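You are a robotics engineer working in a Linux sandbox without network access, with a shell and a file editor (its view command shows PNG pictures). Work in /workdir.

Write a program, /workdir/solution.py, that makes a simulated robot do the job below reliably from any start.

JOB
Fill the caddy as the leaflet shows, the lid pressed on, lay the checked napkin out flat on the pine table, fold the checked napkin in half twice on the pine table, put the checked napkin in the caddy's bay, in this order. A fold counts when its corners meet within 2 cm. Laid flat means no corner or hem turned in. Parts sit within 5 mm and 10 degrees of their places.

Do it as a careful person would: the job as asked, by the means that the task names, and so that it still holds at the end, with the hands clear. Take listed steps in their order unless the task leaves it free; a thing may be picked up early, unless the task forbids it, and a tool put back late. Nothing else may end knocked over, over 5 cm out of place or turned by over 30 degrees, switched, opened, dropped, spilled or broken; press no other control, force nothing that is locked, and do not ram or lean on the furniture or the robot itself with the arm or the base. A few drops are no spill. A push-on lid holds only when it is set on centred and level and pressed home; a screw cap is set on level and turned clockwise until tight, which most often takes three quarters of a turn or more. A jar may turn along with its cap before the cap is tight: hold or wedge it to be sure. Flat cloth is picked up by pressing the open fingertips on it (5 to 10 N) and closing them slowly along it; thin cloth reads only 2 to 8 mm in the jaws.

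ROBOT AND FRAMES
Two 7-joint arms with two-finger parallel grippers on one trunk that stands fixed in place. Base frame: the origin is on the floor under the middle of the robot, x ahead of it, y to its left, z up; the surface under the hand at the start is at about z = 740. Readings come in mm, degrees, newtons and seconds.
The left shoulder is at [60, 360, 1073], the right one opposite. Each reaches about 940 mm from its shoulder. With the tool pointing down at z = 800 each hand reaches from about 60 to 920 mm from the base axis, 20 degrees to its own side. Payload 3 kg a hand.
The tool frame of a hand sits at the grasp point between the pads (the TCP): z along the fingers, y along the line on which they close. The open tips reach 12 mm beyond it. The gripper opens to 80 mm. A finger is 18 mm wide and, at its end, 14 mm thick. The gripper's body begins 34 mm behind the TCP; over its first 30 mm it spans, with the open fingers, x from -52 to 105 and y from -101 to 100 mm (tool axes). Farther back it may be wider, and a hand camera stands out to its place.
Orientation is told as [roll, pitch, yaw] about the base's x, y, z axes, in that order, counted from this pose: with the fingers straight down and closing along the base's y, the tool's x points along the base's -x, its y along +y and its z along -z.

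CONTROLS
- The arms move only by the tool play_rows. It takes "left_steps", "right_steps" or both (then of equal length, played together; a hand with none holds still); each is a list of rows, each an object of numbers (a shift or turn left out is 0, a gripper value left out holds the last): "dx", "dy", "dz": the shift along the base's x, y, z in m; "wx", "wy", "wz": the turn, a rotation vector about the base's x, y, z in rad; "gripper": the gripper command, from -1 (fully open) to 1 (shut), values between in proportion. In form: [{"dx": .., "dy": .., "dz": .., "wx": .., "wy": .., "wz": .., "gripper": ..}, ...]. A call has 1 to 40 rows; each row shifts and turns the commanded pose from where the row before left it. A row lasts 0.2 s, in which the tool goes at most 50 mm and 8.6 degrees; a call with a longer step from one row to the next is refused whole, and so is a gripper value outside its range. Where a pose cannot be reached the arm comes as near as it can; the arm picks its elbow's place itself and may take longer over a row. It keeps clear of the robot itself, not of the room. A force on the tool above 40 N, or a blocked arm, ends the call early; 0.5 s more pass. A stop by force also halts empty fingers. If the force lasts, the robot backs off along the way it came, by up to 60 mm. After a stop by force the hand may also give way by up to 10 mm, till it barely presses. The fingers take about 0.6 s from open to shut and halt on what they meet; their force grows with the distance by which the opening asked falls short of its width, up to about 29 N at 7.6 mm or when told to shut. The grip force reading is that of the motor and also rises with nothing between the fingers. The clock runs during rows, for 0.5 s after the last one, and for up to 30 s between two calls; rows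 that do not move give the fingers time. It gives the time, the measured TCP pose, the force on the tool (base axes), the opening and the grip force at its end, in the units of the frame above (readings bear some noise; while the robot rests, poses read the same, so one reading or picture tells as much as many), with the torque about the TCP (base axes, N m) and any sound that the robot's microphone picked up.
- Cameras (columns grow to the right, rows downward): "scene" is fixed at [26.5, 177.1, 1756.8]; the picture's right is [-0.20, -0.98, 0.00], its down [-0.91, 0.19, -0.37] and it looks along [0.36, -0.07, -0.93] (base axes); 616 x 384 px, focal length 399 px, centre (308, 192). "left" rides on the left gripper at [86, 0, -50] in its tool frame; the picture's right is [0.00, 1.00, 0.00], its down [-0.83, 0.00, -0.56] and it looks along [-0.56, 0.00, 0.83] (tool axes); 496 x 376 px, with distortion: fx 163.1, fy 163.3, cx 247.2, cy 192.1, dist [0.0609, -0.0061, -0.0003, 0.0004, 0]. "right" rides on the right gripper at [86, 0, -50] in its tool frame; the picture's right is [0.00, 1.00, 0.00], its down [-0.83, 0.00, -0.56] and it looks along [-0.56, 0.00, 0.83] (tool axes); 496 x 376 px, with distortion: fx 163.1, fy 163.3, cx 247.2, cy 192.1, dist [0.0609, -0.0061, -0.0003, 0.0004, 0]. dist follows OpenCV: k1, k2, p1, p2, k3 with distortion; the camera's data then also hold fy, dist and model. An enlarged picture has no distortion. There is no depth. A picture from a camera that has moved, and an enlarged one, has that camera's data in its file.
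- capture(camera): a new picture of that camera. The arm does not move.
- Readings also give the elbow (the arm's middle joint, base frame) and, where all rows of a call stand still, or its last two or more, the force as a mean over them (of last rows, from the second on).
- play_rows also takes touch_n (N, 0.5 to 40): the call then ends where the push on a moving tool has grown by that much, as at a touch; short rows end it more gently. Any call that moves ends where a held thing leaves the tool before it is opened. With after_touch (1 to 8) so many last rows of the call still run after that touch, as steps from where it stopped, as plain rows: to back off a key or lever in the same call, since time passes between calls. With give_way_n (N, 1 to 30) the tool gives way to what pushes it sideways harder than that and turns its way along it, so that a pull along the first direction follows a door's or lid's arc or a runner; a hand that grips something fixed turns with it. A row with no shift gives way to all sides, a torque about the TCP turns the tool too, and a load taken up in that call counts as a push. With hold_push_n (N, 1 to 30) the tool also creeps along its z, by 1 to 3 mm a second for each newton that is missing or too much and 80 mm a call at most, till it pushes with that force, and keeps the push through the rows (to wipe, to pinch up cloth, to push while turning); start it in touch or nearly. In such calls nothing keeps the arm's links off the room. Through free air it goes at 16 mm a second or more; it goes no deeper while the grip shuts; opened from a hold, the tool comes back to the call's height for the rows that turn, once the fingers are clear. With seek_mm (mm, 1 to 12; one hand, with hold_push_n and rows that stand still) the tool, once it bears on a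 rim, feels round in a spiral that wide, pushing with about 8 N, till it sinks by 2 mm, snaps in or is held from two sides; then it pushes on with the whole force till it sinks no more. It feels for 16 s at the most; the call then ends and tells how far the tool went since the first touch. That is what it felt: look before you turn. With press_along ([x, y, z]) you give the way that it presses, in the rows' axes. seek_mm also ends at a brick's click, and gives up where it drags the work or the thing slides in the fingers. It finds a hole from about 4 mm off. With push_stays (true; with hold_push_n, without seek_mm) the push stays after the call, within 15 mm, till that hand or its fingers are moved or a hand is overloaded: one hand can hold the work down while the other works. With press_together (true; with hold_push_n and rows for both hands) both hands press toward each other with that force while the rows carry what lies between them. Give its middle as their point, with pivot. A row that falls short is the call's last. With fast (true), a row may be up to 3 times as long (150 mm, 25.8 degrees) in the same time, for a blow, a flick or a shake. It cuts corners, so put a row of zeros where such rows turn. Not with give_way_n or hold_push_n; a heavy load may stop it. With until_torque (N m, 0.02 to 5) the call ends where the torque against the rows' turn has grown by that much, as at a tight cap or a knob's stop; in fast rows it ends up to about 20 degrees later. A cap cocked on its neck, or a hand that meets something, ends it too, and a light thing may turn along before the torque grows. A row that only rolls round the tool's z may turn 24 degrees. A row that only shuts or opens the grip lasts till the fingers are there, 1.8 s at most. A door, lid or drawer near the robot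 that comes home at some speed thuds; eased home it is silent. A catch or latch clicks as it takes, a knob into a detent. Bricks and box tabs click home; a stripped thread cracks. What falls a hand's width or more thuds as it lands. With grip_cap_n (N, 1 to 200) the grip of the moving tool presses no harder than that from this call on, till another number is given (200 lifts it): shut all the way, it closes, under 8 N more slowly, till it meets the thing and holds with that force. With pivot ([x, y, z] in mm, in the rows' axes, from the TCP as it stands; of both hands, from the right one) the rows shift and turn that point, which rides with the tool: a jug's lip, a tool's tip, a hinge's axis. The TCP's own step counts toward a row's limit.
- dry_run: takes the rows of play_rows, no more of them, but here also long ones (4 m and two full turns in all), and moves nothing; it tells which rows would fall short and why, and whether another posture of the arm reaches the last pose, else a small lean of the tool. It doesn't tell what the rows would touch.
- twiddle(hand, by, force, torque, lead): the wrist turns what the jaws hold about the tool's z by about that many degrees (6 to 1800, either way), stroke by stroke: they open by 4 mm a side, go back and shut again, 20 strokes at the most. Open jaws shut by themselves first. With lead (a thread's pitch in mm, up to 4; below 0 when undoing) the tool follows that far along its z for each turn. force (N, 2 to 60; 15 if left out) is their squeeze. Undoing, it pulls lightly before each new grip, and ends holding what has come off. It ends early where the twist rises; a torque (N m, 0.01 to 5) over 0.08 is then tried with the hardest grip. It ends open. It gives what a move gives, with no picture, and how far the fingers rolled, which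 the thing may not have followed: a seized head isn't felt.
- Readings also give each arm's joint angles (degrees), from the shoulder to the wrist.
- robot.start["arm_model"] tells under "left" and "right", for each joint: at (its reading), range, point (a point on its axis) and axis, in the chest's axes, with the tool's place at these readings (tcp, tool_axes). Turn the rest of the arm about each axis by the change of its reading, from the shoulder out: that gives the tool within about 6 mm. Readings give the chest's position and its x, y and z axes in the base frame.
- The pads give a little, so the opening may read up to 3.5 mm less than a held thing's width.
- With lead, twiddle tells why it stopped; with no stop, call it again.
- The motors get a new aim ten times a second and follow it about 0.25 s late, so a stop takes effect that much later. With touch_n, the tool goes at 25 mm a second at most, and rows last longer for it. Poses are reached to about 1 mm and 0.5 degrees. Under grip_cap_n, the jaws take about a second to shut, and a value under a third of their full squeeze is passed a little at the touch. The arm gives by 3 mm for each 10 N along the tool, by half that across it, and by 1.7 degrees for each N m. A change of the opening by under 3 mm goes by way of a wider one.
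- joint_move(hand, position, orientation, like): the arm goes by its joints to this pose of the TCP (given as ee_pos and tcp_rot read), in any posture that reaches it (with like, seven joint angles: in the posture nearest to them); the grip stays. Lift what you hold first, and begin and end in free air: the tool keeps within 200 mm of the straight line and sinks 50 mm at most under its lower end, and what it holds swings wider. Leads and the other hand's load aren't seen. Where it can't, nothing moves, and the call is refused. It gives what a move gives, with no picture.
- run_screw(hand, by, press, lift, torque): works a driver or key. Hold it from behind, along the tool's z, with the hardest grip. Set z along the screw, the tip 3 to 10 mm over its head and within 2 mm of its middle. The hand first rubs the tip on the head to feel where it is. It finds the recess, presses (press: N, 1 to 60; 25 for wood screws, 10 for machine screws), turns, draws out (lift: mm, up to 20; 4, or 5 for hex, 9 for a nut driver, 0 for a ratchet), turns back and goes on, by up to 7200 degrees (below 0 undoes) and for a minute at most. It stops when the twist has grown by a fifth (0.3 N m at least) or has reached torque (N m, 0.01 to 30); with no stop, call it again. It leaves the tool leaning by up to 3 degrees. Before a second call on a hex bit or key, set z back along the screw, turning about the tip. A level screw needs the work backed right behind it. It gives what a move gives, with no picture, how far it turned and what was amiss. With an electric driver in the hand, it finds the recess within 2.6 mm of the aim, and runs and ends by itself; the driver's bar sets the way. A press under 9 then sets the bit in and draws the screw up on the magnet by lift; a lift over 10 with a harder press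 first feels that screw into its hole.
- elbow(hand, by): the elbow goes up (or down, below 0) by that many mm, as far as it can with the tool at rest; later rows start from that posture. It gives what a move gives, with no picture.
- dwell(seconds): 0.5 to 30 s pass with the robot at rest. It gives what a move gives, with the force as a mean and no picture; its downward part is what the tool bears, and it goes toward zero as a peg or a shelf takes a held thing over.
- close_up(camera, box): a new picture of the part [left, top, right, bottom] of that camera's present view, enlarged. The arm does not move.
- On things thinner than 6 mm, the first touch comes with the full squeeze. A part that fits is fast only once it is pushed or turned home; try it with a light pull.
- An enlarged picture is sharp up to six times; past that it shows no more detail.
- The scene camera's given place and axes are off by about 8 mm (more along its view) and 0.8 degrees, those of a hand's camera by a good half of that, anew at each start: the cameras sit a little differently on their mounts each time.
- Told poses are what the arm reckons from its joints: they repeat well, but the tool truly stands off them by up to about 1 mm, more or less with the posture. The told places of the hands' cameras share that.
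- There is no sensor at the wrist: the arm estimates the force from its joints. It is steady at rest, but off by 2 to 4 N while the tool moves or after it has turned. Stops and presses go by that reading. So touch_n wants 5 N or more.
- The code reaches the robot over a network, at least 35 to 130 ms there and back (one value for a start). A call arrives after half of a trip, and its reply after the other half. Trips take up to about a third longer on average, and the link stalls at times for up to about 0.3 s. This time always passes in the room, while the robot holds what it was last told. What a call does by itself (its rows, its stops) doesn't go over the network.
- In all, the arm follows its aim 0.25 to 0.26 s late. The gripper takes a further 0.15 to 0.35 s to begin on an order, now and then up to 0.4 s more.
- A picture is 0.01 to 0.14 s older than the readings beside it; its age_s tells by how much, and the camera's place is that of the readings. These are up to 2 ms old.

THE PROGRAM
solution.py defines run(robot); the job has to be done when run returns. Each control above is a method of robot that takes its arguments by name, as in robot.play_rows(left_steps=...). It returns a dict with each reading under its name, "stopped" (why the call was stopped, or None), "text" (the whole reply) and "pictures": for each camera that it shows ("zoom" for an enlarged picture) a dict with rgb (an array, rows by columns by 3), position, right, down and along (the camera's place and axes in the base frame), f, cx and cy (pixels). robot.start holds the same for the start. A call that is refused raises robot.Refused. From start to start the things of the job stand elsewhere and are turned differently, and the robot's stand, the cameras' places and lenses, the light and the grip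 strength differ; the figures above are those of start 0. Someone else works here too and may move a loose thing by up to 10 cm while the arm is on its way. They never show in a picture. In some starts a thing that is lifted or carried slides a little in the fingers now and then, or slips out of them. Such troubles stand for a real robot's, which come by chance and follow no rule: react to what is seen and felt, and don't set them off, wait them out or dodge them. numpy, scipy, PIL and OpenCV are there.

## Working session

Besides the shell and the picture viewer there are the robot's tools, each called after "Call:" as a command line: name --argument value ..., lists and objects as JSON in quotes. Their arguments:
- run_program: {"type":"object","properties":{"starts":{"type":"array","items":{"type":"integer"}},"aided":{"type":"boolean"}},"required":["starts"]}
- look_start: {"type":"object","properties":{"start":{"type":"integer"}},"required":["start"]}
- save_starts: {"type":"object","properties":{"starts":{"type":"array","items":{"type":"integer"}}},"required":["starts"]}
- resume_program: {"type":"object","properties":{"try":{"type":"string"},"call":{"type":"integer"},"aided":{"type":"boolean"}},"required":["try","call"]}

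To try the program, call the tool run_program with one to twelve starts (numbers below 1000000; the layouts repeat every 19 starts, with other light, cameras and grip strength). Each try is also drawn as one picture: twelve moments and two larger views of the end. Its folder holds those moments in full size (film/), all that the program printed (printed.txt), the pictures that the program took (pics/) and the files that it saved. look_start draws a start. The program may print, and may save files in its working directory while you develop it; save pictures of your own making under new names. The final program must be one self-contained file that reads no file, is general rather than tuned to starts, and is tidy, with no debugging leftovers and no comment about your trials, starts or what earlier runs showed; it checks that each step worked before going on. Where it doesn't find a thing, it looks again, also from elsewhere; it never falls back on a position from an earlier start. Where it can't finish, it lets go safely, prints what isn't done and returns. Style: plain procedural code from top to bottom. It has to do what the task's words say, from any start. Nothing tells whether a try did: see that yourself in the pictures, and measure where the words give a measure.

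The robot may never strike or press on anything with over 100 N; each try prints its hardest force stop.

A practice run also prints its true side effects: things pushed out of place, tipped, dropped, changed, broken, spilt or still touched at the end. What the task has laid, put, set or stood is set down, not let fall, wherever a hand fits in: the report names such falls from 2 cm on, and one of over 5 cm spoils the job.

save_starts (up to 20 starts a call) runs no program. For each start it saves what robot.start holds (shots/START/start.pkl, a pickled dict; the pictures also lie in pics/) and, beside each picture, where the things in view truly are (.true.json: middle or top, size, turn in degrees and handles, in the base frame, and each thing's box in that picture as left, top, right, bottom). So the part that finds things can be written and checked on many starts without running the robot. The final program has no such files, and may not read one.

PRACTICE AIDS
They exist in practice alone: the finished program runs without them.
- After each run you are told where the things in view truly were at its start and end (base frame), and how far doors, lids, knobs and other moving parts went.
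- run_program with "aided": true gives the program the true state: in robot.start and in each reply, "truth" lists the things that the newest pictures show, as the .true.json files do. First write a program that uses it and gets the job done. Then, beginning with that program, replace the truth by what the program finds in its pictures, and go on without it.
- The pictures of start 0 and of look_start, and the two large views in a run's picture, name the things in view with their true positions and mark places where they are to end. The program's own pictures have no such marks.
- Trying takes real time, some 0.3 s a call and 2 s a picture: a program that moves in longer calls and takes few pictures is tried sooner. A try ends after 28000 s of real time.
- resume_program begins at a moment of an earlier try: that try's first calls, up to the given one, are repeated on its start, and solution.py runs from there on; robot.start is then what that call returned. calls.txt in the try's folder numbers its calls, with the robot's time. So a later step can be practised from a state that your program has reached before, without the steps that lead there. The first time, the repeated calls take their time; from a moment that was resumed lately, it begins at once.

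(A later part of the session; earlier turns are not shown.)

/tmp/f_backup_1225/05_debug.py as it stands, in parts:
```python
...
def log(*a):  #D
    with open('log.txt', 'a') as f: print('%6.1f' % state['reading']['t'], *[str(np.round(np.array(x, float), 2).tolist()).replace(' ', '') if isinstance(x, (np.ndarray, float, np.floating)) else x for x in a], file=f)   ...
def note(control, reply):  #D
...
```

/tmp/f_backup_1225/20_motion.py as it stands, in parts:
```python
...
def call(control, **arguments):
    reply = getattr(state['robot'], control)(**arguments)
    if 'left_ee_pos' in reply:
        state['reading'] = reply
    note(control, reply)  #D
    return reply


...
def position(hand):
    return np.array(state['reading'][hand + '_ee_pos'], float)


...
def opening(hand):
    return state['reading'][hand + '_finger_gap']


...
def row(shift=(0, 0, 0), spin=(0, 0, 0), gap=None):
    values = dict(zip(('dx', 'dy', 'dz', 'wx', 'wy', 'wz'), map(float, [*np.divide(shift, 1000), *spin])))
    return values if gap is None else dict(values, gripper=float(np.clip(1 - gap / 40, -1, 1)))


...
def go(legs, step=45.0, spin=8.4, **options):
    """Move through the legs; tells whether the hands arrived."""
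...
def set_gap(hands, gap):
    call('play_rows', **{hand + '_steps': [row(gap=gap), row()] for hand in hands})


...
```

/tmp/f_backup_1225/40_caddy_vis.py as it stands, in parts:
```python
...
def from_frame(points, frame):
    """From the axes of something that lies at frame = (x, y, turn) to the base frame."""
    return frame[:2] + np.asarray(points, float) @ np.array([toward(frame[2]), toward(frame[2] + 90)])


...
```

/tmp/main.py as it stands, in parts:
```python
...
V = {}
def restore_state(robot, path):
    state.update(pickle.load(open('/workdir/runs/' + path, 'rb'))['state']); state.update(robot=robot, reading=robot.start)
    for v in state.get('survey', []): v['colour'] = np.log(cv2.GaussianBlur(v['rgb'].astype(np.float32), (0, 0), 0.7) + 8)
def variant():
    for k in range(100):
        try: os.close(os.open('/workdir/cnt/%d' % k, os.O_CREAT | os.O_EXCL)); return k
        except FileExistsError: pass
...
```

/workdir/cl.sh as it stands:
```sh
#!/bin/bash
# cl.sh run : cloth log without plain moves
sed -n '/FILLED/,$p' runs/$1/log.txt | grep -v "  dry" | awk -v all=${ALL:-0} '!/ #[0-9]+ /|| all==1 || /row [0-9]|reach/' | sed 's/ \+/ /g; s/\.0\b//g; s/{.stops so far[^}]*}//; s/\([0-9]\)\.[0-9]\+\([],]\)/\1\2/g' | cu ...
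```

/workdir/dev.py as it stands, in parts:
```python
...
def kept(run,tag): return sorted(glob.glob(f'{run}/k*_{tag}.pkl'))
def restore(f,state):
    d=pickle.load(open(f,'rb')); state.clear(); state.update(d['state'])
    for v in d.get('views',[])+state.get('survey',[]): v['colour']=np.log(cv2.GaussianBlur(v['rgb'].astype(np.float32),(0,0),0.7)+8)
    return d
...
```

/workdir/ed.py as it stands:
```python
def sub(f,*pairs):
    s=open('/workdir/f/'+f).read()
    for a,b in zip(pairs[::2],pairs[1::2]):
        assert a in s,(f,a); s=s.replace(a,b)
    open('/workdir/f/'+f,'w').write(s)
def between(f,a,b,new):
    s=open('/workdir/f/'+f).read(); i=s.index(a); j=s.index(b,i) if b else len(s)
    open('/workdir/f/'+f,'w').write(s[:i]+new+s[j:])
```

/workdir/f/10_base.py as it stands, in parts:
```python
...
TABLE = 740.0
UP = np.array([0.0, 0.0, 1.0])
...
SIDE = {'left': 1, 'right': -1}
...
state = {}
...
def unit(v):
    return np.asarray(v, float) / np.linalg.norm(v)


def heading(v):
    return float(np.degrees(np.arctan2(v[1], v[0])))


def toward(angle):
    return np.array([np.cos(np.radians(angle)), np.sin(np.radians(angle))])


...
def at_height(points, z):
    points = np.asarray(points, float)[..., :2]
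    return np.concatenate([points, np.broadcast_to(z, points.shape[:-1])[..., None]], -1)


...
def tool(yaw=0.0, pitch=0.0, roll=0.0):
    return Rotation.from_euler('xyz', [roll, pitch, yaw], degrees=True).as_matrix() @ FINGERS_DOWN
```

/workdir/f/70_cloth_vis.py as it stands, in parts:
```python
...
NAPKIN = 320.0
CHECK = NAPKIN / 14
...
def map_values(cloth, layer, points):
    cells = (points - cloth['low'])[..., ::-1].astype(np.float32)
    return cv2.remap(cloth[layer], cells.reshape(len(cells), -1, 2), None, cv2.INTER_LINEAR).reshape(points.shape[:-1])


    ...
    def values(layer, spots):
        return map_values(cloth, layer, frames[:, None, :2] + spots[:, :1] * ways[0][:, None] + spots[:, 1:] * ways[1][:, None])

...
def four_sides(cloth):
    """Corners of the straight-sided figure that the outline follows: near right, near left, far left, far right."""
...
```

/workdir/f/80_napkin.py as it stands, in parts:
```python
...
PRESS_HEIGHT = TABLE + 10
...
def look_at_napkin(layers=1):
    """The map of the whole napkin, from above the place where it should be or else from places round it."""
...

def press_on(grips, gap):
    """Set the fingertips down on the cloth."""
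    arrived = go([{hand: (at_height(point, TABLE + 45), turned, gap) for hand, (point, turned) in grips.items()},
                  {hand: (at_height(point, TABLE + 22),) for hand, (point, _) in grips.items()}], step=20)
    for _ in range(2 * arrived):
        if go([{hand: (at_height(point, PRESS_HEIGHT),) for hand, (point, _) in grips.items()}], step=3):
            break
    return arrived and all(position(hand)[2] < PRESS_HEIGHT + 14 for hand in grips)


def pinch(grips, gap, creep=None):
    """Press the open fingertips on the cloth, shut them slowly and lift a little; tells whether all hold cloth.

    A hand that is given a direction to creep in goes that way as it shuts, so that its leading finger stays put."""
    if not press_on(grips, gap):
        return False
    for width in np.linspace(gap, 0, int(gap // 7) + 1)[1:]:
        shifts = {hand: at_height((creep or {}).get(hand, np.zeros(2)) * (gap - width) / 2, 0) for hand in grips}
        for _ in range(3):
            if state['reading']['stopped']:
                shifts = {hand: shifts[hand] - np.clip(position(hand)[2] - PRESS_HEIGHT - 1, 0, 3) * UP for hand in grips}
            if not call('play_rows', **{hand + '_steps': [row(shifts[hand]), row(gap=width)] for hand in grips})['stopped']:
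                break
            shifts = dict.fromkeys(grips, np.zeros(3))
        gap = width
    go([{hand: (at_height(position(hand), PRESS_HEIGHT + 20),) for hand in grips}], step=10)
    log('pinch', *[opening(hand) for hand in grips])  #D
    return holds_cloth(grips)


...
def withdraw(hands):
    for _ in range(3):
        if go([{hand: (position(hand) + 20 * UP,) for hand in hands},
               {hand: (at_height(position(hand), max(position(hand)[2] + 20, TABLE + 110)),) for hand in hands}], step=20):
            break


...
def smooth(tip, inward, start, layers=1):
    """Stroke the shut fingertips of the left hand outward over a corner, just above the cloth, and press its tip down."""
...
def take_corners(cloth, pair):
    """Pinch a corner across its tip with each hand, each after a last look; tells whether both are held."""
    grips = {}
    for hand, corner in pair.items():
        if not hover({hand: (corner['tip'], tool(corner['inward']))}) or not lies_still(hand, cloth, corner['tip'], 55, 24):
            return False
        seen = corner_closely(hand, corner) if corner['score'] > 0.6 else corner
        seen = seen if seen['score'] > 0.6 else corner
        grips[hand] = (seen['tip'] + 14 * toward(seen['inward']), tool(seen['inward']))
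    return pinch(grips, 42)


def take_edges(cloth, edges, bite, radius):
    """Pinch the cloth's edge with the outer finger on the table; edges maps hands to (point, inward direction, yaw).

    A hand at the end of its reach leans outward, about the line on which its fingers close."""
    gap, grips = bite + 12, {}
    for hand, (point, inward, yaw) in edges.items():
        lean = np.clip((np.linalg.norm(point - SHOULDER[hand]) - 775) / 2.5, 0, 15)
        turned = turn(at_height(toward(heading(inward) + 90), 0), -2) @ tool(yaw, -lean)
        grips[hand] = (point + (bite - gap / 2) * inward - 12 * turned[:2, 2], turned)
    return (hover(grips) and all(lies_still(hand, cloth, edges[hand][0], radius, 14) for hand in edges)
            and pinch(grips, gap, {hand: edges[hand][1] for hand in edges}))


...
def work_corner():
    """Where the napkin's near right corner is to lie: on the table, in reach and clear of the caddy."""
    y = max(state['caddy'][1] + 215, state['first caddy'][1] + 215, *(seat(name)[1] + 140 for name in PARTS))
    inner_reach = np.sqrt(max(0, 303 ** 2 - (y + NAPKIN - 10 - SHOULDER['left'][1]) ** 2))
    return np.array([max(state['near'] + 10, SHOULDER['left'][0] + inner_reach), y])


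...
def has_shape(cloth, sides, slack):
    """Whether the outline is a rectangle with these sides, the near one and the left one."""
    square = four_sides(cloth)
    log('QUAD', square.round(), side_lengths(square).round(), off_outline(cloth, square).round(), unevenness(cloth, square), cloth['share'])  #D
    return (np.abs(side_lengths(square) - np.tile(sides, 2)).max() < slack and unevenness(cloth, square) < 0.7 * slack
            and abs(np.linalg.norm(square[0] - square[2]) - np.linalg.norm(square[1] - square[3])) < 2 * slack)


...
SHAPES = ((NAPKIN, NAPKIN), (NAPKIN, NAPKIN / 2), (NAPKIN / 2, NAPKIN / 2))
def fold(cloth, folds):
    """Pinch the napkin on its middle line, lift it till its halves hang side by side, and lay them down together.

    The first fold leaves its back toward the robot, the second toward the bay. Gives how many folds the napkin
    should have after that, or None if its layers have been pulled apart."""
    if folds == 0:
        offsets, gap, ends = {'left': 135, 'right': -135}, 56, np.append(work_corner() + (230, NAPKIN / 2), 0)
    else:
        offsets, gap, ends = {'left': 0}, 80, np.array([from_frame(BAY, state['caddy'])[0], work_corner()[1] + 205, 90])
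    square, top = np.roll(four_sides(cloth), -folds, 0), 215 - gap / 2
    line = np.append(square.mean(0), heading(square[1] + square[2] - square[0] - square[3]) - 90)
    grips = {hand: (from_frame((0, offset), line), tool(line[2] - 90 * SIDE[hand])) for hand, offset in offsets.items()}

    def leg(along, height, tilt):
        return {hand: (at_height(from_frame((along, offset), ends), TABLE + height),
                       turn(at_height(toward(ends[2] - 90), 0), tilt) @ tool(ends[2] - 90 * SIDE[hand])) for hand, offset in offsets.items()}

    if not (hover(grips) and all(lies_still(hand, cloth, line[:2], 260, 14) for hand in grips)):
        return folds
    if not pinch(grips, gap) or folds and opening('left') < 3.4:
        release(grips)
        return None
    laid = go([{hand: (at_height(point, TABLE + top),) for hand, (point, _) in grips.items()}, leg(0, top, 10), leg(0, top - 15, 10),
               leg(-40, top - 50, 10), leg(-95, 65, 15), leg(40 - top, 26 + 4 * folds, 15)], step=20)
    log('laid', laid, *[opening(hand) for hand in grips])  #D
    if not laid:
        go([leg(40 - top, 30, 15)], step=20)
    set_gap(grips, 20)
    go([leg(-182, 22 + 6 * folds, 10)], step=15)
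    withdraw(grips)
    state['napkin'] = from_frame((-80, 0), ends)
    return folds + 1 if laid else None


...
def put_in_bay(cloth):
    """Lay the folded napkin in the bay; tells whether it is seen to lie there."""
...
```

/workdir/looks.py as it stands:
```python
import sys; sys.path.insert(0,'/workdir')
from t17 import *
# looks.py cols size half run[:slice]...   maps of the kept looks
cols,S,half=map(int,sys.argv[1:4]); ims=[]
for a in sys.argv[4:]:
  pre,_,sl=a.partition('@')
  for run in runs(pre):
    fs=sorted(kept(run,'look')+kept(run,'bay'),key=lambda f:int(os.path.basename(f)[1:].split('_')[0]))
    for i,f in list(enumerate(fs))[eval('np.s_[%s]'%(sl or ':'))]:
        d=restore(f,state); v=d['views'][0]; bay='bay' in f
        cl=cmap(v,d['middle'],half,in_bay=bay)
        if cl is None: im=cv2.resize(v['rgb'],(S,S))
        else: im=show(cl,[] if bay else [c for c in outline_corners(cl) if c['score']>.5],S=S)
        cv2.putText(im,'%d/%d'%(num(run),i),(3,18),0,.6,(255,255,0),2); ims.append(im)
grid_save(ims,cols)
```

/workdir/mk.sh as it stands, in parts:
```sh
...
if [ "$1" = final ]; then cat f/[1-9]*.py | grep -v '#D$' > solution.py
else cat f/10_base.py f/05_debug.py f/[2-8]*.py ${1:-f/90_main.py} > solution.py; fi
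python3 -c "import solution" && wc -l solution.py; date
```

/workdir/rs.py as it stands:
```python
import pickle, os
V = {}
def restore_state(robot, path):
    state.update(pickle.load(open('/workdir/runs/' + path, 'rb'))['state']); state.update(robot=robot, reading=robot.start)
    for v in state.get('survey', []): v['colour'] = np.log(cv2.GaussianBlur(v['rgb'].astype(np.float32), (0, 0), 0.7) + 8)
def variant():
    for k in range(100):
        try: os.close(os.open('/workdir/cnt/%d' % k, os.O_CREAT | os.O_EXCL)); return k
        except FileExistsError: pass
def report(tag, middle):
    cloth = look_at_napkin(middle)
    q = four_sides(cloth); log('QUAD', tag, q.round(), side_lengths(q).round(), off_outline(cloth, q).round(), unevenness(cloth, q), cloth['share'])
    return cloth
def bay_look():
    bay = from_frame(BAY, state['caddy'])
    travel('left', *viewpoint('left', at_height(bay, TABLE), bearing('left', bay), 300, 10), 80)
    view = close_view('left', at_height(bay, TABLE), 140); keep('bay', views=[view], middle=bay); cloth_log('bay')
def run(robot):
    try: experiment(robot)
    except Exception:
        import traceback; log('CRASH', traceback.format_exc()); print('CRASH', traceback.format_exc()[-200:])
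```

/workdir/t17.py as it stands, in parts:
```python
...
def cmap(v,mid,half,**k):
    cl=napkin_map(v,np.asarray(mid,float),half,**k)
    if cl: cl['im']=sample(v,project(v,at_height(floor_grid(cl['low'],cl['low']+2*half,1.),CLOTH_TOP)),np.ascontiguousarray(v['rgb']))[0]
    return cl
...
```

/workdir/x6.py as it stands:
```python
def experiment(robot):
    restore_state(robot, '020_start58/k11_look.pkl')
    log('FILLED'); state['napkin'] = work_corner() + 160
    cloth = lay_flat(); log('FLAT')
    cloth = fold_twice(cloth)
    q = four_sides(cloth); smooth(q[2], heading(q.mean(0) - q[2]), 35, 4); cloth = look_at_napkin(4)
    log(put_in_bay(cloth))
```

View /workdir/v/a.png

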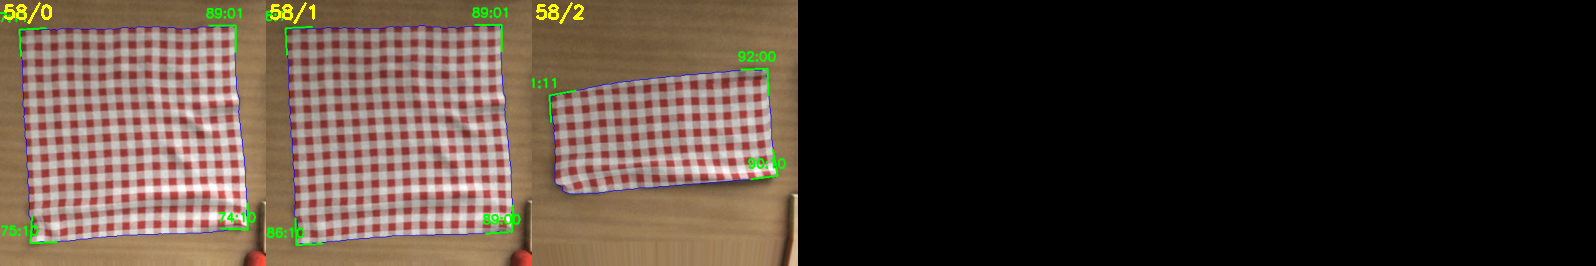

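```bash
cd /workdir && python3 - <<'E'
from ed import *
s=open('f/70_cloth_vis.py').read().rstrip('\n')+'''


def woven_middle(cloth, start, end):
    """The point halfway between two opposite hems as counted in checks, so that a wrinkle does not shift it."""
    length, way = np.linalg.norm(end - start), unit(end - start)
    across = np.linspace(-0.5, 0.5, 12)[:, None] * CHECK * toward(heading(way) + 90)

    def wave(origin, first):
        """How far the stripes here begin with a red one at the origin: the real part; their shift: the angle."""
        along = CHECK * np.arange(first, first + 2, 0.05)
        redness = map_values(cloth, 'redness', (start + (origin + along[:, None]) * way)[:, None] + across).mean(1)
        return -1j * ((redness - redness.mean()) * np.exp(2j * np.pi * along / CHECK)).sum()

    shift = np.angle(wave(length / 2, -1) * np.sign((wave(0, 0.15) + wave(length, -2.15)).real)) / (2 * np.pi) * CHECK
    slack = abs(NAPKIN - length) / 2 + 2
    return start + (length / 2 + np.clip(shift, -slack, slack)) * way


'''
open('f/70_cloth_vis.py','w').write(s)
sub('80_napkin.py','''    line = np.append(square.mean(0), heading(square[1] + square[2] - square[0] - square[3]) - 90)
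    grips = {hand: (from_frame((0, offset), line), tool(line[2] - 90 * SIDE[hand])) for hand, offset in offsets.items()}
''','''    grips = {}
    for hand, offset in offsets.items():
        start, end = ((a + b) / 2 + offset * unit(b - a) for a, b in (square[[0, 1]], square[[3, 2]]))
        grips[hand] = (woven_middle(cloth, start, end), tool(heading(end - start) - 90 * SIDE[hand]))
        log('middle', grips[hand][0] - (start + end) / 2)  #D
''','line[:2], 260',"cloth['middle'], 260","opening('left') < 3.4","opening('left') < 2.7")
E
./mk.sh; cat > t22.py <<'E'
import sys; sys.path.insert(0,'/workdir')
from t17 import *
for run,ks in (('029_start58',(0,1,2)),('020_start57',(1,)),('020_start70',(2,3)),('020_start68',(3,4,5)),('020_start63',(-3,-2,-1))):
  for k in ks:
    d=restore(sorted(kept('runs/'+run,'look'))[k],state); cl=cmap(d['views'][0],d['middle'],260); q=four_sides(cl); out=[]
    for sq,offs in ((q,(135,-135)),(np.roll(q,-1,0),(0,))):
      for o in offs:
        s,e=((a+b)/2+o*unit(b-a) for a,b in (sq[[0,1]],sq[[3,2]])); L=np.linalg.norm(e-s)
        if L>280: out.append('%d:%.1f'%(L,(woven_middle(cl,s,e)-(s+e)/2)@unit(e-s)))
    print(run,k,out)
E
python3 t22.py
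```

```text
1568 solution.py
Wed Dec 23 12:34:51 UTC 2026
029_start58 0 ['318:-2.9', '306:-2.7', '323:1.2']
029_start58 1 ['319:-2.2', '310:-0.6', '323:1.3']
029_start58 2 ['327:-0.7']
020_start57 1 ['317:-3.4', '318:-1.1', '319:2.4']
020_start70 2 ['320:-2.0', '297:-6.8', '314:4.8']
020_start70 3 ['319:-2.4', '297:-6.7', '315:4.3']
020_start68 3 ['317:1.3', '324:2.6', '320:-0.7']
020_start68 4 ['311:6.3', '308:4.9', '323:0.3']
020_start68 5 ['307:6.2', '308:5.0', '325:-0.2']
020_start63 -3 ['328:-0.9']
020_start63 -2 ['327:-0.4']
020_start63 -1 ['328:-0.4']
```

```bash
cd /workdir && ALL=1 W=140 ./cl.sh 029_start58 | sed -n '/^ 120.3 still right/,/^ 165.2 QUAD/p'; python3 - <<'E'
from PIL import Image
import glob
fs=sorted(glob.glob('/workdir/runs/029_start58/film/*.png')); print([f[-11:] for f in fs])
E
```

```text
 120.3 still right 356 [1,2,2]
 122.5 #79 L[511,374,761][0,-0,-88] F[0,0,2] g55.8 j27,27,-22 R[519,104,762][-0,0,91] F[0,0,2] g56 j29,46,16 
 124.1 #80 L[511,375,753][0,-0,-87] F[-0,-1,8] g56 j26,28,-20 R[521,106,753][-0,0,91] F[-1,-0,6] g56 j30,47,16 
 126.2 #81 L[512,375,753][0,0,-87] F[-1,0,8] g49 j26,28,-21 R[521,106,753][-0,-0,91] F[-0,1,4] g49.2 j29,47,16 
 128.6 #82 L[512,375,753][0,0,-87] F[-0,0,11] g40.6 j26,28,-21 R[521,106,753][-0,0,92] F[-0,-0,5] g40.8 j30,47,16 
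 130.3 #83 L[512,375,753][0,0,-88] F[1,0,9] g34.8 j26,28,-21 R[521,106,753][-0,0,91] F[-0,0,7] g34.8 j29,47,16 
 132 #84 L[512,375,753][0,0,-88] F[-0,1,9] g27.8 j26,28,-21 R[521,106,753][-0,-0,91] F[0,0,5] g28 j29,47,16 
 133.9 #85 L[512,375,753][0,0,-88] F[-2,2,12] g20 j26,28,-21 R[521,106,753][-0,-0,91] F[-1,0,7] g18.8 j29,47,16 
 136.1 #86 L[512,375,753][0,0,-88] F[-0,0,10] g13.6 j26,28,-20 R[520,106,753][-0,-0,91] F[0,1,6] g13.2 j30,47,16 
 137.5 #87 L[512,375,753][0,0,-88] F[-1,0,11] g6.2 j26,28,-20 R[521,106,753][-0,-0,91] F[0,1,7] g8 j30,47,16 
 143.3 #88 L[512,375,753][0,0,-88] F[-0,1,9] g2.2 j26,28,-20 
 144.9 #89 L[511,375,767][0,0,-88] F[-0,0,0] g2.2 j28,26,-23 R[520,105,766][-0,-0,91] F[0,1,-0] g2 j29,46,16 
 144.9 pinch 2.2 2
 151 #90 L[444,368,765][14,0,-90] F[1,0,1] g2.2 j25,24,-13 R[445,98,766][-14,0,89] F[0,1,0] g2 j44,36,4 
 151 laid True 2.2 2
 152.2 #91 L[445,368,765][14,0,-90] F[-0,-1,1] g20.4 j25,24,-13 R[445,98,766][-14,0,89] F[0,0,0] g20 j44,36,4 
 153.4 #92 L[410,368,762][10,-0,-90] F[1,0,1] g20.4 j25,22,-12 R[410,99,762][-10,0,90] F[1,-0,-0] g20 j42,35,8 
 156.4 #93 L[409,368,849][10,-0,-90] F[0,0,-1] g20.4 j105,26,-88 R[409,98,849][-10,0,90] F[-0,0,-2] g20 j37,24,15 
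 160.4 #94 R[400,-539,1050][0,-0,-9] F[0,2,-1] g80 j-11,-28,-15 
 163.4 #95 L[547,233,1039][0,15,0] F[-3,-2,0] g80 j90,52,-96 
 163.4 elbow left [90,52,-96,114,47,95,-22] [140, 115, 1273]
 165.2 #96 {'left hand out of reach, approached as far as the arm can': 'row 1'}
 165.2 elbow left [87,12,-77,117,14,76,4] [144, 281, 1378]
 165.2 TRUE look [[558,404,749],[584,84,743],[598,84,750],[560,407,741]] 0.5 757
 165.2 QUAD [[438,72],[411,397],[569,407],[603,85]] [326,158,324,165] [1,10,10,3] 10.39 0.51
['/00_87s.png', '/01_94s.png', '02_106s.png', '03_112s.png', '04_120s.png', '05_129s.png', '06_143s.png', '07_151s.png', '08_160s.png', '09_171s.png', '10_190s.png', '11_199s.png']
```

```bash
cd /workdir && python3 - <<'E'
import re,glob
for f in sorted(glob.glob('runs/02*/log.txt')):
    hist={'L':[], 'R':[]}; out=[]
    for l in open(f):
        for h,x,y,z,fz,g in re.findall(r'([LR])\[([\d.-]+),([\d.-]+),([\d.]+)\]\[[^]]*\] F\[[^,]*,[^,]*,([\d.-]+)\] g([\d.]+)',l): hist[h].append((float(z),float(fz),float(g),'limit' in l))
        if ' pinch ' in l:
            s=''
            for h in 'LR':
                H=hist[h]; k=max([i for i,e in enumerate(H) if 759<e[0]<764 and e[2]>25],default=None)
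                if k is None: continue
                P=[e for e in H[k+1:] if e[0]<758]
                if P: s+=' %s z%.1f f%.0f/%.0f n%d'%(h,P[0][0],P[0][1]-H[k][1],sorted(e[1] for e in P)[len(P)//2]-H[k][1],sum(e[3] for e in P))
            out.append(s+' >'+l.split('pinch')[1].strip()); hist={'L':[], 'R':[]}
    print(f[5:16],' |'.join(out)[:330])
E
```

```text
020_start57  L z753.5 f4/10 n0 R z753.4 f5/5 n0 >[2.1, 1.8]
020_start58  L z753.3 f3/7 n0 R z753.3 f4/2 n0 >[1.8, 2.0] | L z753.3 f11/8 n0 R z753.4 f6/6 n0 >[1.6, 2.0] | L z753.6 f7/5 n0 R z753.8 f5/4 n0 >[2.0, 2.0] | L z753.9 f7/6 n0 R z754.2 f4/4 n0 >[2.0, 2.0]
020_start59  L z753.8 f6/7 n1 R z753.8 f7/4 n1 >[1.7, 2.0] | L z753.3 f7/6 n0 R z753.2 f6/5 n0 >[1.7, 1.7] | L z753.6 f6/5 n0 >[2.0]
020_start60  L z753.9 f7/7 n0 R z753.9 f7/7 n0 >[0.0, 3.5] | L z753.3 f22/11 n0 R z753.7 f6/6 n0 >[2.2, 5.7] | L z753.6 f5/4 n0 >[1.9] | L z753.6 f8/8 n0 R z753.7 f4/4 n0 >[3.0, 3.0]
020_start61  L z753.4 f8/6 n0 R z752.1 f2/3 n0 >[1.9, 1.9] | L z753.6 f6/7 n0 R z753.2 f2/2 n0 >[0.0, 0.0]
020_start63  L z753.7 f7/6 n0 R z753.8 f6/5 n0 >[1.7, 2.3] | L z753.3 f6/6 n0 R z753.8 f5/6 n0 >[1.7, 1.7] | L z753.2 f26/8 n1 R z753.5 f8/4 n1 >[1.7, 1.7] | L z753.6 f6/6 n0 R z754.1 f5/5 n0 >[1.7, 2.0] | L z753.4 f3/3 n0 R z754.0 f6/5 n0 >[2.3, 2.0]
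020_start66  L z753.2 f11/3 n4 R z752.0 f2/0 n4 >[0.0, 1.7]
020_start68  L z753.4 f21/9 n0 R z754.2 f5/6 n0 >[0.0, 2.2] | L z752.2 f1/4 n2 R z754.6 f1/6 n2 >[1.6, 2.7] | L z753.3 f5/4 n0 R z753.7 f6/6 n0 >[1.9, 1.4] | L z753.6 f5/4 n0 R z754.1 f5/4 n0 >[1.8, 1.6] | L z753.4 f11/9 n1 >[1.8, 0.0] | L z753.2 f21/9 n3 R z757.9 f-2/2 n2 >[1.4, 0.0]
020_start69  L z753.4 f7/6 n0 R z753.9 f4/4 n0 >[2.0, 2.9] | L z753.8 f4/4 n0 R z753.5 f1/4 n0 >[1.4, 0.0] | L z753.7 f4/5 n0 >[2.0] | L z753.6 f5/8 n0 R z753.6 f8/6 n0 >[2.3, 2.3] | L z753.7 f7/6 n0 >[2.0]
020_start70  L z753.8 f17/16 n0 R z753.8 f5/3 n0 >[2.0, 2.3] | L z752.7 f4/4 n0 R z753.2 f4/3 n0 >[0.0, 0.0] | L z752.7 f4/5 n0 R z753.1 f4/3 n0 >[0.0, 2.0] | L z752.8 f4/5 n0 R z753.1 f4/3 n0 >[0.0, 2.0]
020_start71  L z753.7 f4/5 n0 R z752.7 f5/5 n0 >[2.2, 1.5] | L z753.9 f10/10 n0 R z754.2 f5/5 n0 >[2.2, 1.7]
020_start72  L z753.2 f2/10 n0 R z753.7 f5/5 n0 >[0.0, 2.1] | L z753.1 f12/10 n0 R z753.8 f6/7 n0 >[2.0, 2.4] | L z753.1 f1/2 n0 >[2.0]
021_start58  L z753.4 f4/3 n4 R z753.9 f6/4 n3 >[1.8, 2.0] | L z753.6 f5/8 n0 >[3.6]
022_start58  L z753.0 f11/0 n4 R z753.9 f6/0 n5 >[0.0, 1.6]
023_start58  L z754.1 f12/-2 n7 R z754.3 f15/2 n7 >[2.4, 1.4]
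024_start58  L z753.0 f10/2 n2 R z753.7 f11/1 n2 >[2.4, 2.8]
025_start58  L z754.1 f14/0 n7 R z754.5 f16/1 n7 >[2.4, 2.8]
026_start58  L z753.5 f11/10 n0 >[6.4]
027_start58  L z753.2 f11/5 n0 R z753.3 f8/7 n0 >[2.0, 2.0] | L z753.7 f12/10 n0 >[4.4]
028_start58  L z753.2 f11/8 n0 >[2.8] | L z755.0 f14/11 n0 >[4.6]
029_start58  L z753.2 f6/7 n0 R z753.6 f4/4 n0 >2.2 2.0 | L z753.7 f6/6 n0 >3.2
```

```bash
cd /workdir && python3 - <<'E'
from ed import *
F='80_napkin.py'
between(F,'def press_on(','    for width in np.linspace(','''def press_on(grips, gap, force=7):
    """Set the fingertips down on the cloth with about this force."""
    def push(hand):
        return state['reading'][hand + '_contact_force'][2]

    if not go([{hand: (at_height(point, TABLE + 45), turned, gap) for hand, (point, turned) in grips.items()},
               {hand: (at_height(point, TABLE + 24),) for hand, (point, _) in grips.items()}] + [dict.fromkeys(grips, ())] * 3, step=20):
        return False
    unloaded = {hand: push(hand) for hand in grips}
    for _ in range(2):
        if go([{hand: (at_height(point, PRESS_HEIGHT),) for hand, (point, _) in grips.items()}] + [dict.fromkeys(grips, ())] * 3, step=3):
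            break
    for _ in range(3):
        missing = {hand: force + unloaded[hand] - push(hand) for hand in grips}
        log('   press', *missing.values())  #D
        if max(missing.values()) < 1.5:
            break
        call('play_rows', **{hand + '_steps': [row(-np.clip(0.35 * missing[hand], 0, 1.5) * UP)] + [row()] * 3 for hand in grips})
    return all(position(hand)[2] < PRESS_HEIGHT + 14 for hand in grips)


def pinch(grips, gap, force=7, creep=None):
    """Press the open fingertips on the cloth, shut them slowly and lift a little; tells whether all hold cloth.

    A hand that is given a direction to creep in goes that way as it shuts, so that its leading finger stays put."""
    if not press_on(grips, gap, force):
        return False
''')
sub(F,"pinch(grips, gap, {hand: edges[hand][1] for hand in edges})","pinch(grips, gap, creep={hand: edges[hand][1] for hand in edges})",
 "if not pinch(grips, gap) or folds","if not pinch(grips, gap, 11) or folds",
 "{'left': 135, 'right': -135}, 56,","{'left': 135, 'right': -135}, 48,")
sub('05_debug.py',"np.round(np.array(x, float), 2)","np.round(np.array(x, float), 2)")
E
cat cl.sh | tail -1 | cut -c1-50; sed -i 's#s/\\(\[0-9\]\\)\\.\[0-9\]\\+\\(\[\],\]\\)/\\1\\2/g#s/\\([0-9][0-9]\\)\\.[0-9]\\+\\([],]\\)/\\1\\2/g#' cl.sh; tail -1 cl.sh; cat rs.py x6.py > /tmp/main.py; ./mk.sh /tmp/main.py
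```

```text
sed -n '/FILLED/,$p' runs/$1/log.txt | grep -v "  
sed -n '/FILLED/,$p' runs/$1/log.txt | grep -v "  dry" | awk -v all=${ALL:-0} '!/ #[0-9]+ /|| all==1 || /row [0-9]|reach/' | sed 's/ \+/ /g; s/\.0\b//g; s/{.stops so far[^}]*}//; s/\([0-9][0-9]\)\.[0-9]\+\([],]\)/\1\2/g' | cut -c1-${W:-190}
1583 solution.py
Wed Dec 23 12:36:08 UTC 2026
```

Call:
resume_program --try "020_start58" --call 56 --aided true

```text
start 58: the program ran to its end; ended at 169 s after 47 calls; force stops 0; side effects: none; picture: runs/030_start58/film.png
truly, at the start (base frame, mm): supper caddy middle [545.0, -141.0, 755.0], turned -90.0 degrees; chili shaker middle [321.0, 58.0, 772.0], turned 103.0 degrees; salt shaker middle [382.0, -105.0, 784.0], turned 91.0 degrees; pepper shaker middle [314.0, -112.0, 772.0], turned -141.0 degrees; butter pot middle [313.0, -287.0, 766.0], turned 72.0 degrees; butter pot lid middle [403.0, -339.0, 753.0], turned -16.0 degrees; checked napkin middle [534.0, 210.0, 755.0], its own corners [[571.0, 241.0, 741.0], [617.0, 161.0, 756.0], [542.0, 89.0, 741.0], [450.0, 322.0, 741.0]], 33% lying open; pine table top [695.0, 150.0, 740.0], turned 90.0 degrees; caddy's bay top [545.0, -105.0, 746.0], turned 90.0 degrees; shaker board middle [369.0, -111.0, 746.0], turned -92.0 degrees
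truly, at the end (base frame, mm): supper caddy middle [545.0, -141.0, 755.0], turned -90.0 degrees; chili shaker middle [321.0, 58.0, 772.0], turned 103.0 degrees; salt shaker middle [382.0, -105.0, 784.0], turned 91.0 degrees; pepper shaker middle [314.0, -112.0, 772.0], turned -141.0 degrees; butter pot middle [313.0, -287.0, 766.0], turned 72.0 degrees; butter pot lid middle [403.0, -339.0, 753.0], turned -16.0 degrees; checked napkin middle [495.0, 232.0, 743.0], its own corners [[578.0, 385.0, 750.0], [567.0, 69.0, 741.0], [558.0, 68.0, 741.0], [574.0, 392.0, 741.0]], 48% lying open; pine table top [695.0, 150.0, 740.0], turned 90.0 degrees; caddy's bay top [545.0, -105.0, 746.0], turned 90.0 degrees; caddy leaflet middle [917.0, 128.0, 873.0], turned -91.0 degrees
CRASH oth = look_at_napkin(4)
  File "solution.py", line 1079, in four_sides
    points = cloth['outline'].astype(np.float32)
             ~~~~~^^^^^^^^^^^
TypeError: 'NoneType' object is not subscriptable
```

```bash
cd /workdir; W=150 ./cl.sh 030_start58 | grep -v "elbow\|row [0-9] (.*force" | sed -n '/FLAT/,$p'; python3 looks.py 5 320 170 030@2:
```

```text
 111.5 FLAT
 111.5 middle [-2.45,-0.16]
 111.5 middle [-0.62,-0.04]
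 121.2 still left 389 [1,2,2]
 121.2 still right 355 [1,1,2]
 126.2 press 0.7 4.2
 127.6 press 1.4 1.8
 129 press 1 1.4
 139.9 #87 L[509,374,753][0,0.1,-86] F[-0.1,0,3.2] g8.8 j26,28,-21 row 2 (left hand): the held thing left the tool {'stopped in row 2 (left hand)': 't
 143.9 pinch 2 2.2
 150 laid True 2 2.2
 168.9 #97 {'left hand out of reach, approached as far as the arm can': 'row 1'}
 168.9 TRUE look [[578,385,750],[567,69,741],[558,68,741],[574,392,741]] 0.48 756
 168.9 QUAD [[425,70],[416,398],[582,390],[566,70]] [328,167,321,141] [1,4,4,1] 4.1 0.49
 168.9 CRASH Traceback (most recent call last):
 File "solution.py", line 1574, in run
 try: experiment(robot)
 ~~~~~~~~~~^^^^^^^
 File "solution.py", line 1582, in experiment
 q = four_sides(cloth); smooth(q[2], heading(q.mean(0) - q[2]), 35, 4); cloth = look_at_napkin(4)
 File "solution.py", line 1079, in four_sides
 points = cloth['outline'].astype(np.float32)
 ~~~~~^^^^^^^^^^^
TypeError: 'NoneType' object is not subscriptable
```

View /workdir/v/a.png

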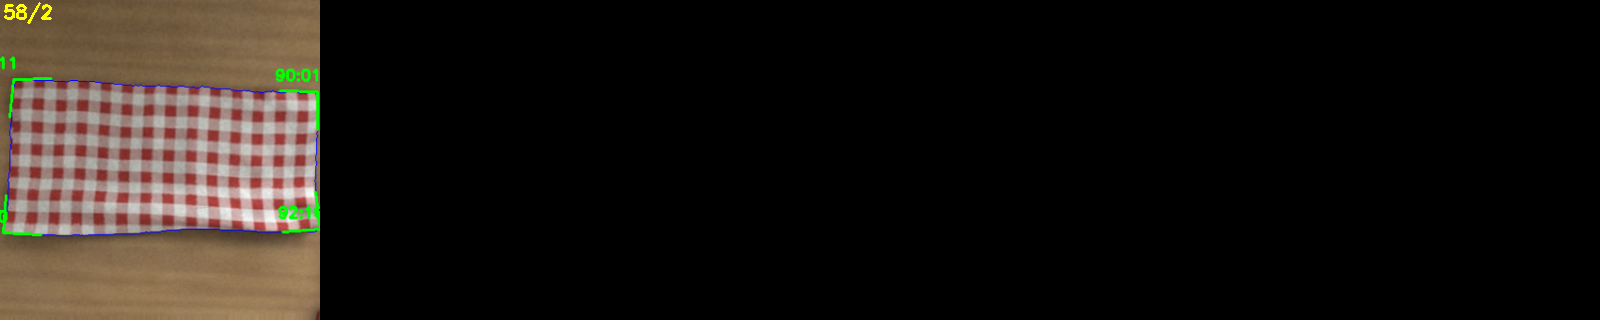

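```bash
cd /workdir && python3 - <<'E'
from ed import *
F='80_napkin.py'
sub(F,"square, top = np.roll(four_sides(cloth), -folds, 0), 215 - gap / 2","square, top = np.roll(four_sides(cloth), -folds, 0), 200 - gap / 2")
between(F,"    laid = go([{hand: (at_height(point, TABLE + top),)","    withdraw(grips)\n    state['napkin'] = from_frame","""    landing = leg(V['h'] + 10 - top, V['h'], 20)
    laid = go([{hand: (at_height(point, TABLE + top),) for hand, (point, _) in grips.items()}, leg(50, top, 15), landing], step=20)
    log('laid', laid, *[opening(hand) for hand in grips])  #D
    if not laid:
        go([landing], step=20)
    set_gap(grips, 30)
    go([leg(-185, 24 + 6 * folds, 10)], step=15)
""")
E
cat > x6.py <<'E'
def experiment(robot):
    restore_state(robot, '020_start58/k11_look.pkl')
    V.update(h=[50, 75][variant()])
    log('FILLED', V); state['napkin'] = work_corner() + 160
    cloth = look_at_napkin(); log('FLAT')
    for k in (0, 1):
        log(fold(cloth, k)); cloth = look_at_napkin(2 + 2 * k); has_shape(cloth, SHAPES[k + 1], 17)
    q = four_sides(cloth); smooth(q[2], heading(q.mean(0) - q[2]), 35, 4); cloth = look_at_napkin(4)
    if V['h'] == 50: log(put_in_bay(cloth))
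E
rm -f cnt/*; cat rs.py x6.py > /tmp/main.py; ./mk.sh /tmp/main.py
```

```text
1585 solution.py
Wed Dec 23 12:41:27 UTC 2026
```

Call:
resume_program --try "020_start58" --call 56 --aided true

```text
start 58: the program ran to its end; ended at 243 s after 86 calls; force stops 0; side effects: none; picture: runs/031_start58/film.png
truly, at the start (base frame, mm): supper caddy middle [545.0, -141.0, 755.0], turned -90.0 degrees; chili shaker middle [321.0, 58.0, 772.0], turned 103.0 degrees; salt shaker middle [382.0, -105.0, 784.0], turned 91.0 degrees; pepper shaker middle [314.0, -112.0, 772.0], turned -141.0 degrees; butter pot middle [313.0, -287.0, 766.0], turned 72.0 degrees; butter pot lid middle [403.0, -339.0, 753.0], turned -16.0 degrees; checked napkin middle [534.0, 210.0, 755.0], its own corners [[571.0, 241.0, 741.0], [617.0, 161.0, 756.0], [542.0, 89.0, 741.0], [450.0, 322.0, 741.0]], 33% lying open; pine table top [695.0, 150.0, 740.0], turned 90.0 degrees; caddy's bay top [545.0, -105.0, 746.0], turned 90.0 degrees; shaker board middle [369.0, -111.0, 746.0], turned -92.0 degrees
truly, at the end (base frame, mm): supper caddy middle [545.0, -141.0, 755.0], turned -90.0 degrees; chili shaker middle [321.0, 58.0, 772.0], turned 103.0 degrees; salt shaker middle [382.0, -105.0, 784.0], turned 91.0 degrees; pepper shaker middle [314.0, -112.0, 772.0], turned -141.0 degrees; butter pot middle [313.0, -287.0, 766.0], turned 72.0 degrees; butter pot lid middle [403.0, -339.0, 753.0], turned -16.0 degrees; checked napkin middle [539.0, -105.0, 758.0], its own corners [[578.0, -41.0, 754.0], [507.0, -94.0, 747.0], [475.0, -78.0, 749.0], [522.0, -125.0, 747.0]], 22% lying open; pine table top [695.0, 150.0, 740.0], turned 90.0 degrees; caddy's bay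 top [545.0, -105.0, 746.0], turned 90.0 degrees; caddy leaflet middle [917.0, 128.0, 873.0], turned -91.0 degrees; shaker board middle [369.0, -111.0, 746.0], turned -92.0 degrees
CRASH py", line 1544, in put_in_bay
    cloth = look_at_napkin(4)
  File "solution.py", line 1150, in look_at_napkin
    raise GiveUp('the napkin was not found')
<run_path>.GiveUp: the napkin was not found
```

Call:
resume_program --try "020_start58" --call 56 --aided true

```text
start 58: the program ran to its end; ended at 208 s after 62 calls; force stops 0; side effects: none; picture: runs/032_start58/film.png
truly, at the start (base frame, mm): supper caddy middle [545.0, -141.0, 755.0], turned -90.0 degrees; chili shaker middle [321.0, 58.0, 772.0], turned 103.0 degrees; salt shaker middle [382.0, -105.0, 784.0], turned 91.0 degrees; pepper shaker middle [314.0, -112.0, 772.0], turned -141.0 degrees; butter pot middle [313.0, -287.0, 766.0], turned 72.0 degrees; butter pot lid middle [403.0, -339.0, 753.0], turned -16.0 degrees; checked napkin middle [534.0, 210.0, 755.0], its own corners [[571.0, 241.0, 741.0], [617.0, 161.0, 756.0], [542.0, 89.0, 741.0], [450.0, 322.0, 741.0]], 33% lying open; pine table top [695.0, 150.0, 740.0], turned 90.0 degrees; caddy's bay top [545.0, -105.0, 746.0], turned 90.0 degrees; shaker board middle [369.0, -111.0, 746.0], turned -92.0 degrees
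truly, at the end (base frame, mm): supper caddy middle [545.0, -141.0, 755.0], turned -90.0 degrees; chili shaker middle [321.0, 58.0, 772.0], turned 103.0 degrees; salt shaker middle [382.0, -105.0, 784.0], turned 91.0 degrees; pepper shaker middle [314.0, -112.0, 772.0], turned -141.0 degrees; butter pot middle [313.0, -287.0, 766.0], turned 72.0 degrees; butter pot lid middle [403.0, -339.0, 753.0], turned -16.0 degrees; checked napkin middle [552.0, 274.0, 757.0], its own corners [[595.0, 223.0, 740.0], [513.0, 229.0, 741.0], [545.0, 217.0, 741.0], [570.0, 225.0, 745.0]], 16% lying open; pine table top [695.0, 150.0, 740.0], turned 90.0 degrees; caddy's bay top [545.0, -105.0, 746.0], turned 90.0 degrees; caddy leaflet middle [917.0, 128.0, 873.0], turned -91.0 degrees
```

```bash
cd /workdir; sed -i 's/in_bay=bay)/raised=15*bay,in_bay=bay)/' looks.py; for r in 031 032; do W=150 ./cl.sh ${r}_start58 | grep -v "elbow\|row [0-9] (.*force\|still\|press" | sed -n '/FLAT/,$p'; done; python3 looks.py 4 330 180 031@1: 032@1:
```

```text
 88.6 FLAT
 88.6 middle [-2.95,-0.2]
 88.6 middle [-2.68,-0.18]
 117.8 pinch 1.8 9
 123.7 laid True 1.8 9
 129.1 1
 136.2 TRUE look [[615,401,749],[624,81,741],[603,70,741],[611,393,741]] 0.52 755
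 136.2 QUAD [[458,72],[460,399],[620,403],[624,72]] [327,160,331,166] [2,2,4,11] 11.02 0.52
 136.2 middle [-0.01,4.02]
 169.6 pinch 2.8
 175 #95 L[542,283,900][7.2,-7.6,90] F[0.6,-0.5,2.3] g2.8 j-65,98,99 {'left hand out of reach, approached as far as the arm can': 'row 19 (row 19: joi
 175 laid False 2.8
 175.8 #96 L[541,280,899][7.3,-7.6,90] F[-0.6,0.4,1] g2.8 j-65,98,99 {'left hand out of reach, approached as far as the arm can': 'row 1 (row 1: joint
 178.1 #98 L[540,278,898][7.3,-7.6,89] F[0.2,1.5,2.5] g29.8 j-65,98,98 {'left hand out of reach, approached as far as the arm can': 'row 1 (row 1: joi
 179.1 None
 180.5 #100 L[540,277,919][7.6,-7.7,89] F[1.2,2.7,3.5] g80 j-64,98,101 {'left hand out of reach, approached as far as the arm can': 'row 1 (row 1: joi
 181.3 joint move left [579,198,1038]
 188.2 TRUE look [[566,230,741],[506,269,741],[510,299,743],[514,267,741]] 0.19 804
 188.2 QUAD [[506,241],[480,416],[642,348],[594,210]] [178,176,145,92] [4,14,8,9] 19.11 0.2
 198.1 TRUE look [[566,230,741],[508,268,741],[511,298,743],[515,267,741]] 0.2 786
 201.5 confirm [0.65,0.33,-0.04] 0.98
 220.3 pinch 6.8
 231.6 TRUE bay [[578,-41,754],[507,-94,747],[475,-78,749],[522,-125,747]] 0.22 785
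 231.6 in bay 104.43 [7.03,9.18]
 231.6 QUAD [[453,-125],[444,-7],[646,-57],[572,-220]] [118,208,179,152] [5,13,14,32] 31.81 0.23
 234.4 not whole None
 236.6 not whole None
 239.8 not whole None
 243 not whole None
 243 CRASH Traceback (most recent call last):
 File "solution.py", line 1574, in run
 try: experiment(robot)
 ~~~~~~~~~~^^^^^^^
 File "solution.py", line 1585, in experiment
 if V['h'] == 50: log(put_in_bay(cloth))
 ~~~~~~~~~~^^^^^^^
 File "solution.py", line 1544, in put_in_bay
 cloth = look_at_napkin(4)
 File "solution.py", line 1150, in look_at_napkin
 raise GiveUp('the napkin was not found')
<run_path>.GiveUp: the napkin was not found

 88.5 FLAT
 88.5 middle [-2.93,-0.19]
 88.5 middle [-2.62,-0.18]
 121.9 #70 L[508,374,760][0,0.2,-86] F[-0.4,-1.4,2.7] g1.8 j25,26,-20 R[519,105,759][0,-0.3,93] F[0.3,0,0.4] g2.2 j29,46,16 row 2 (left hand): the hel
 121.9 pinch 1.8 2.2
 127.8 laid True 1.8 2.2
 133.9 1
 140.9 TRUE look [[630,376,751],[589,61,743],[600,61,752],[627,382,741]] 0.5 757
 140.9 QUAD [[442,72],[470,397],[633,381],[602,62]] [326,163,321,160] [2,2,2,1] 3.74 0.51
 140.9 middle [0.03,0.32]
 175.9 pinch 5.2
 181.2 #97 L[542,277,900][6.8,-6.9,90] F[-0.4,-0.4,1.7] g2.6 j-66,92,96 {'left hand out of reach, approached as far as the arm can': 'row 18 (row 18: 
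 181.2 laid False 2.6
 182 #98 L[540,275,899][7.3,-7.2,89] F[-1.7,0.2,-0.6] g2.6 j-65,98,99 {'left hand out of reach, approached as far as the arm can': 'row 1 (row 1: join
 184.3 #100 L[540,272,898][7.3,-7.2,89] F[-0.1,-0.1,1.1] g29.6 j-64,98,98 {'left hand out of reach, approached as far as the arm can': 'row 1 (row 1: 
 185.3 None
 186.7 #102 L[540,272,919][7.2,-6.9,89] F[-1.7,-0.8,1.8] g80 j-63,98,101 {'left hand out of reach, approached as far as the arm can': 'row 1 (row 1: j
 187.5 joint move left [579,198,1038]
 194.4 TRUE look [[595,224,741],[513,229,741],[545,217,741],[570,225,745]] 0.16 790
 194.4 QUAD [[472,186],[538,365],[579,391],[627,233]] [191,49,165,162] [23,3,29,16] 28.88 0.16
 207.3 TRUE look [[595,223,740],[513,229,741],[545,217,741],[570,225,745]] 0.16 786
```

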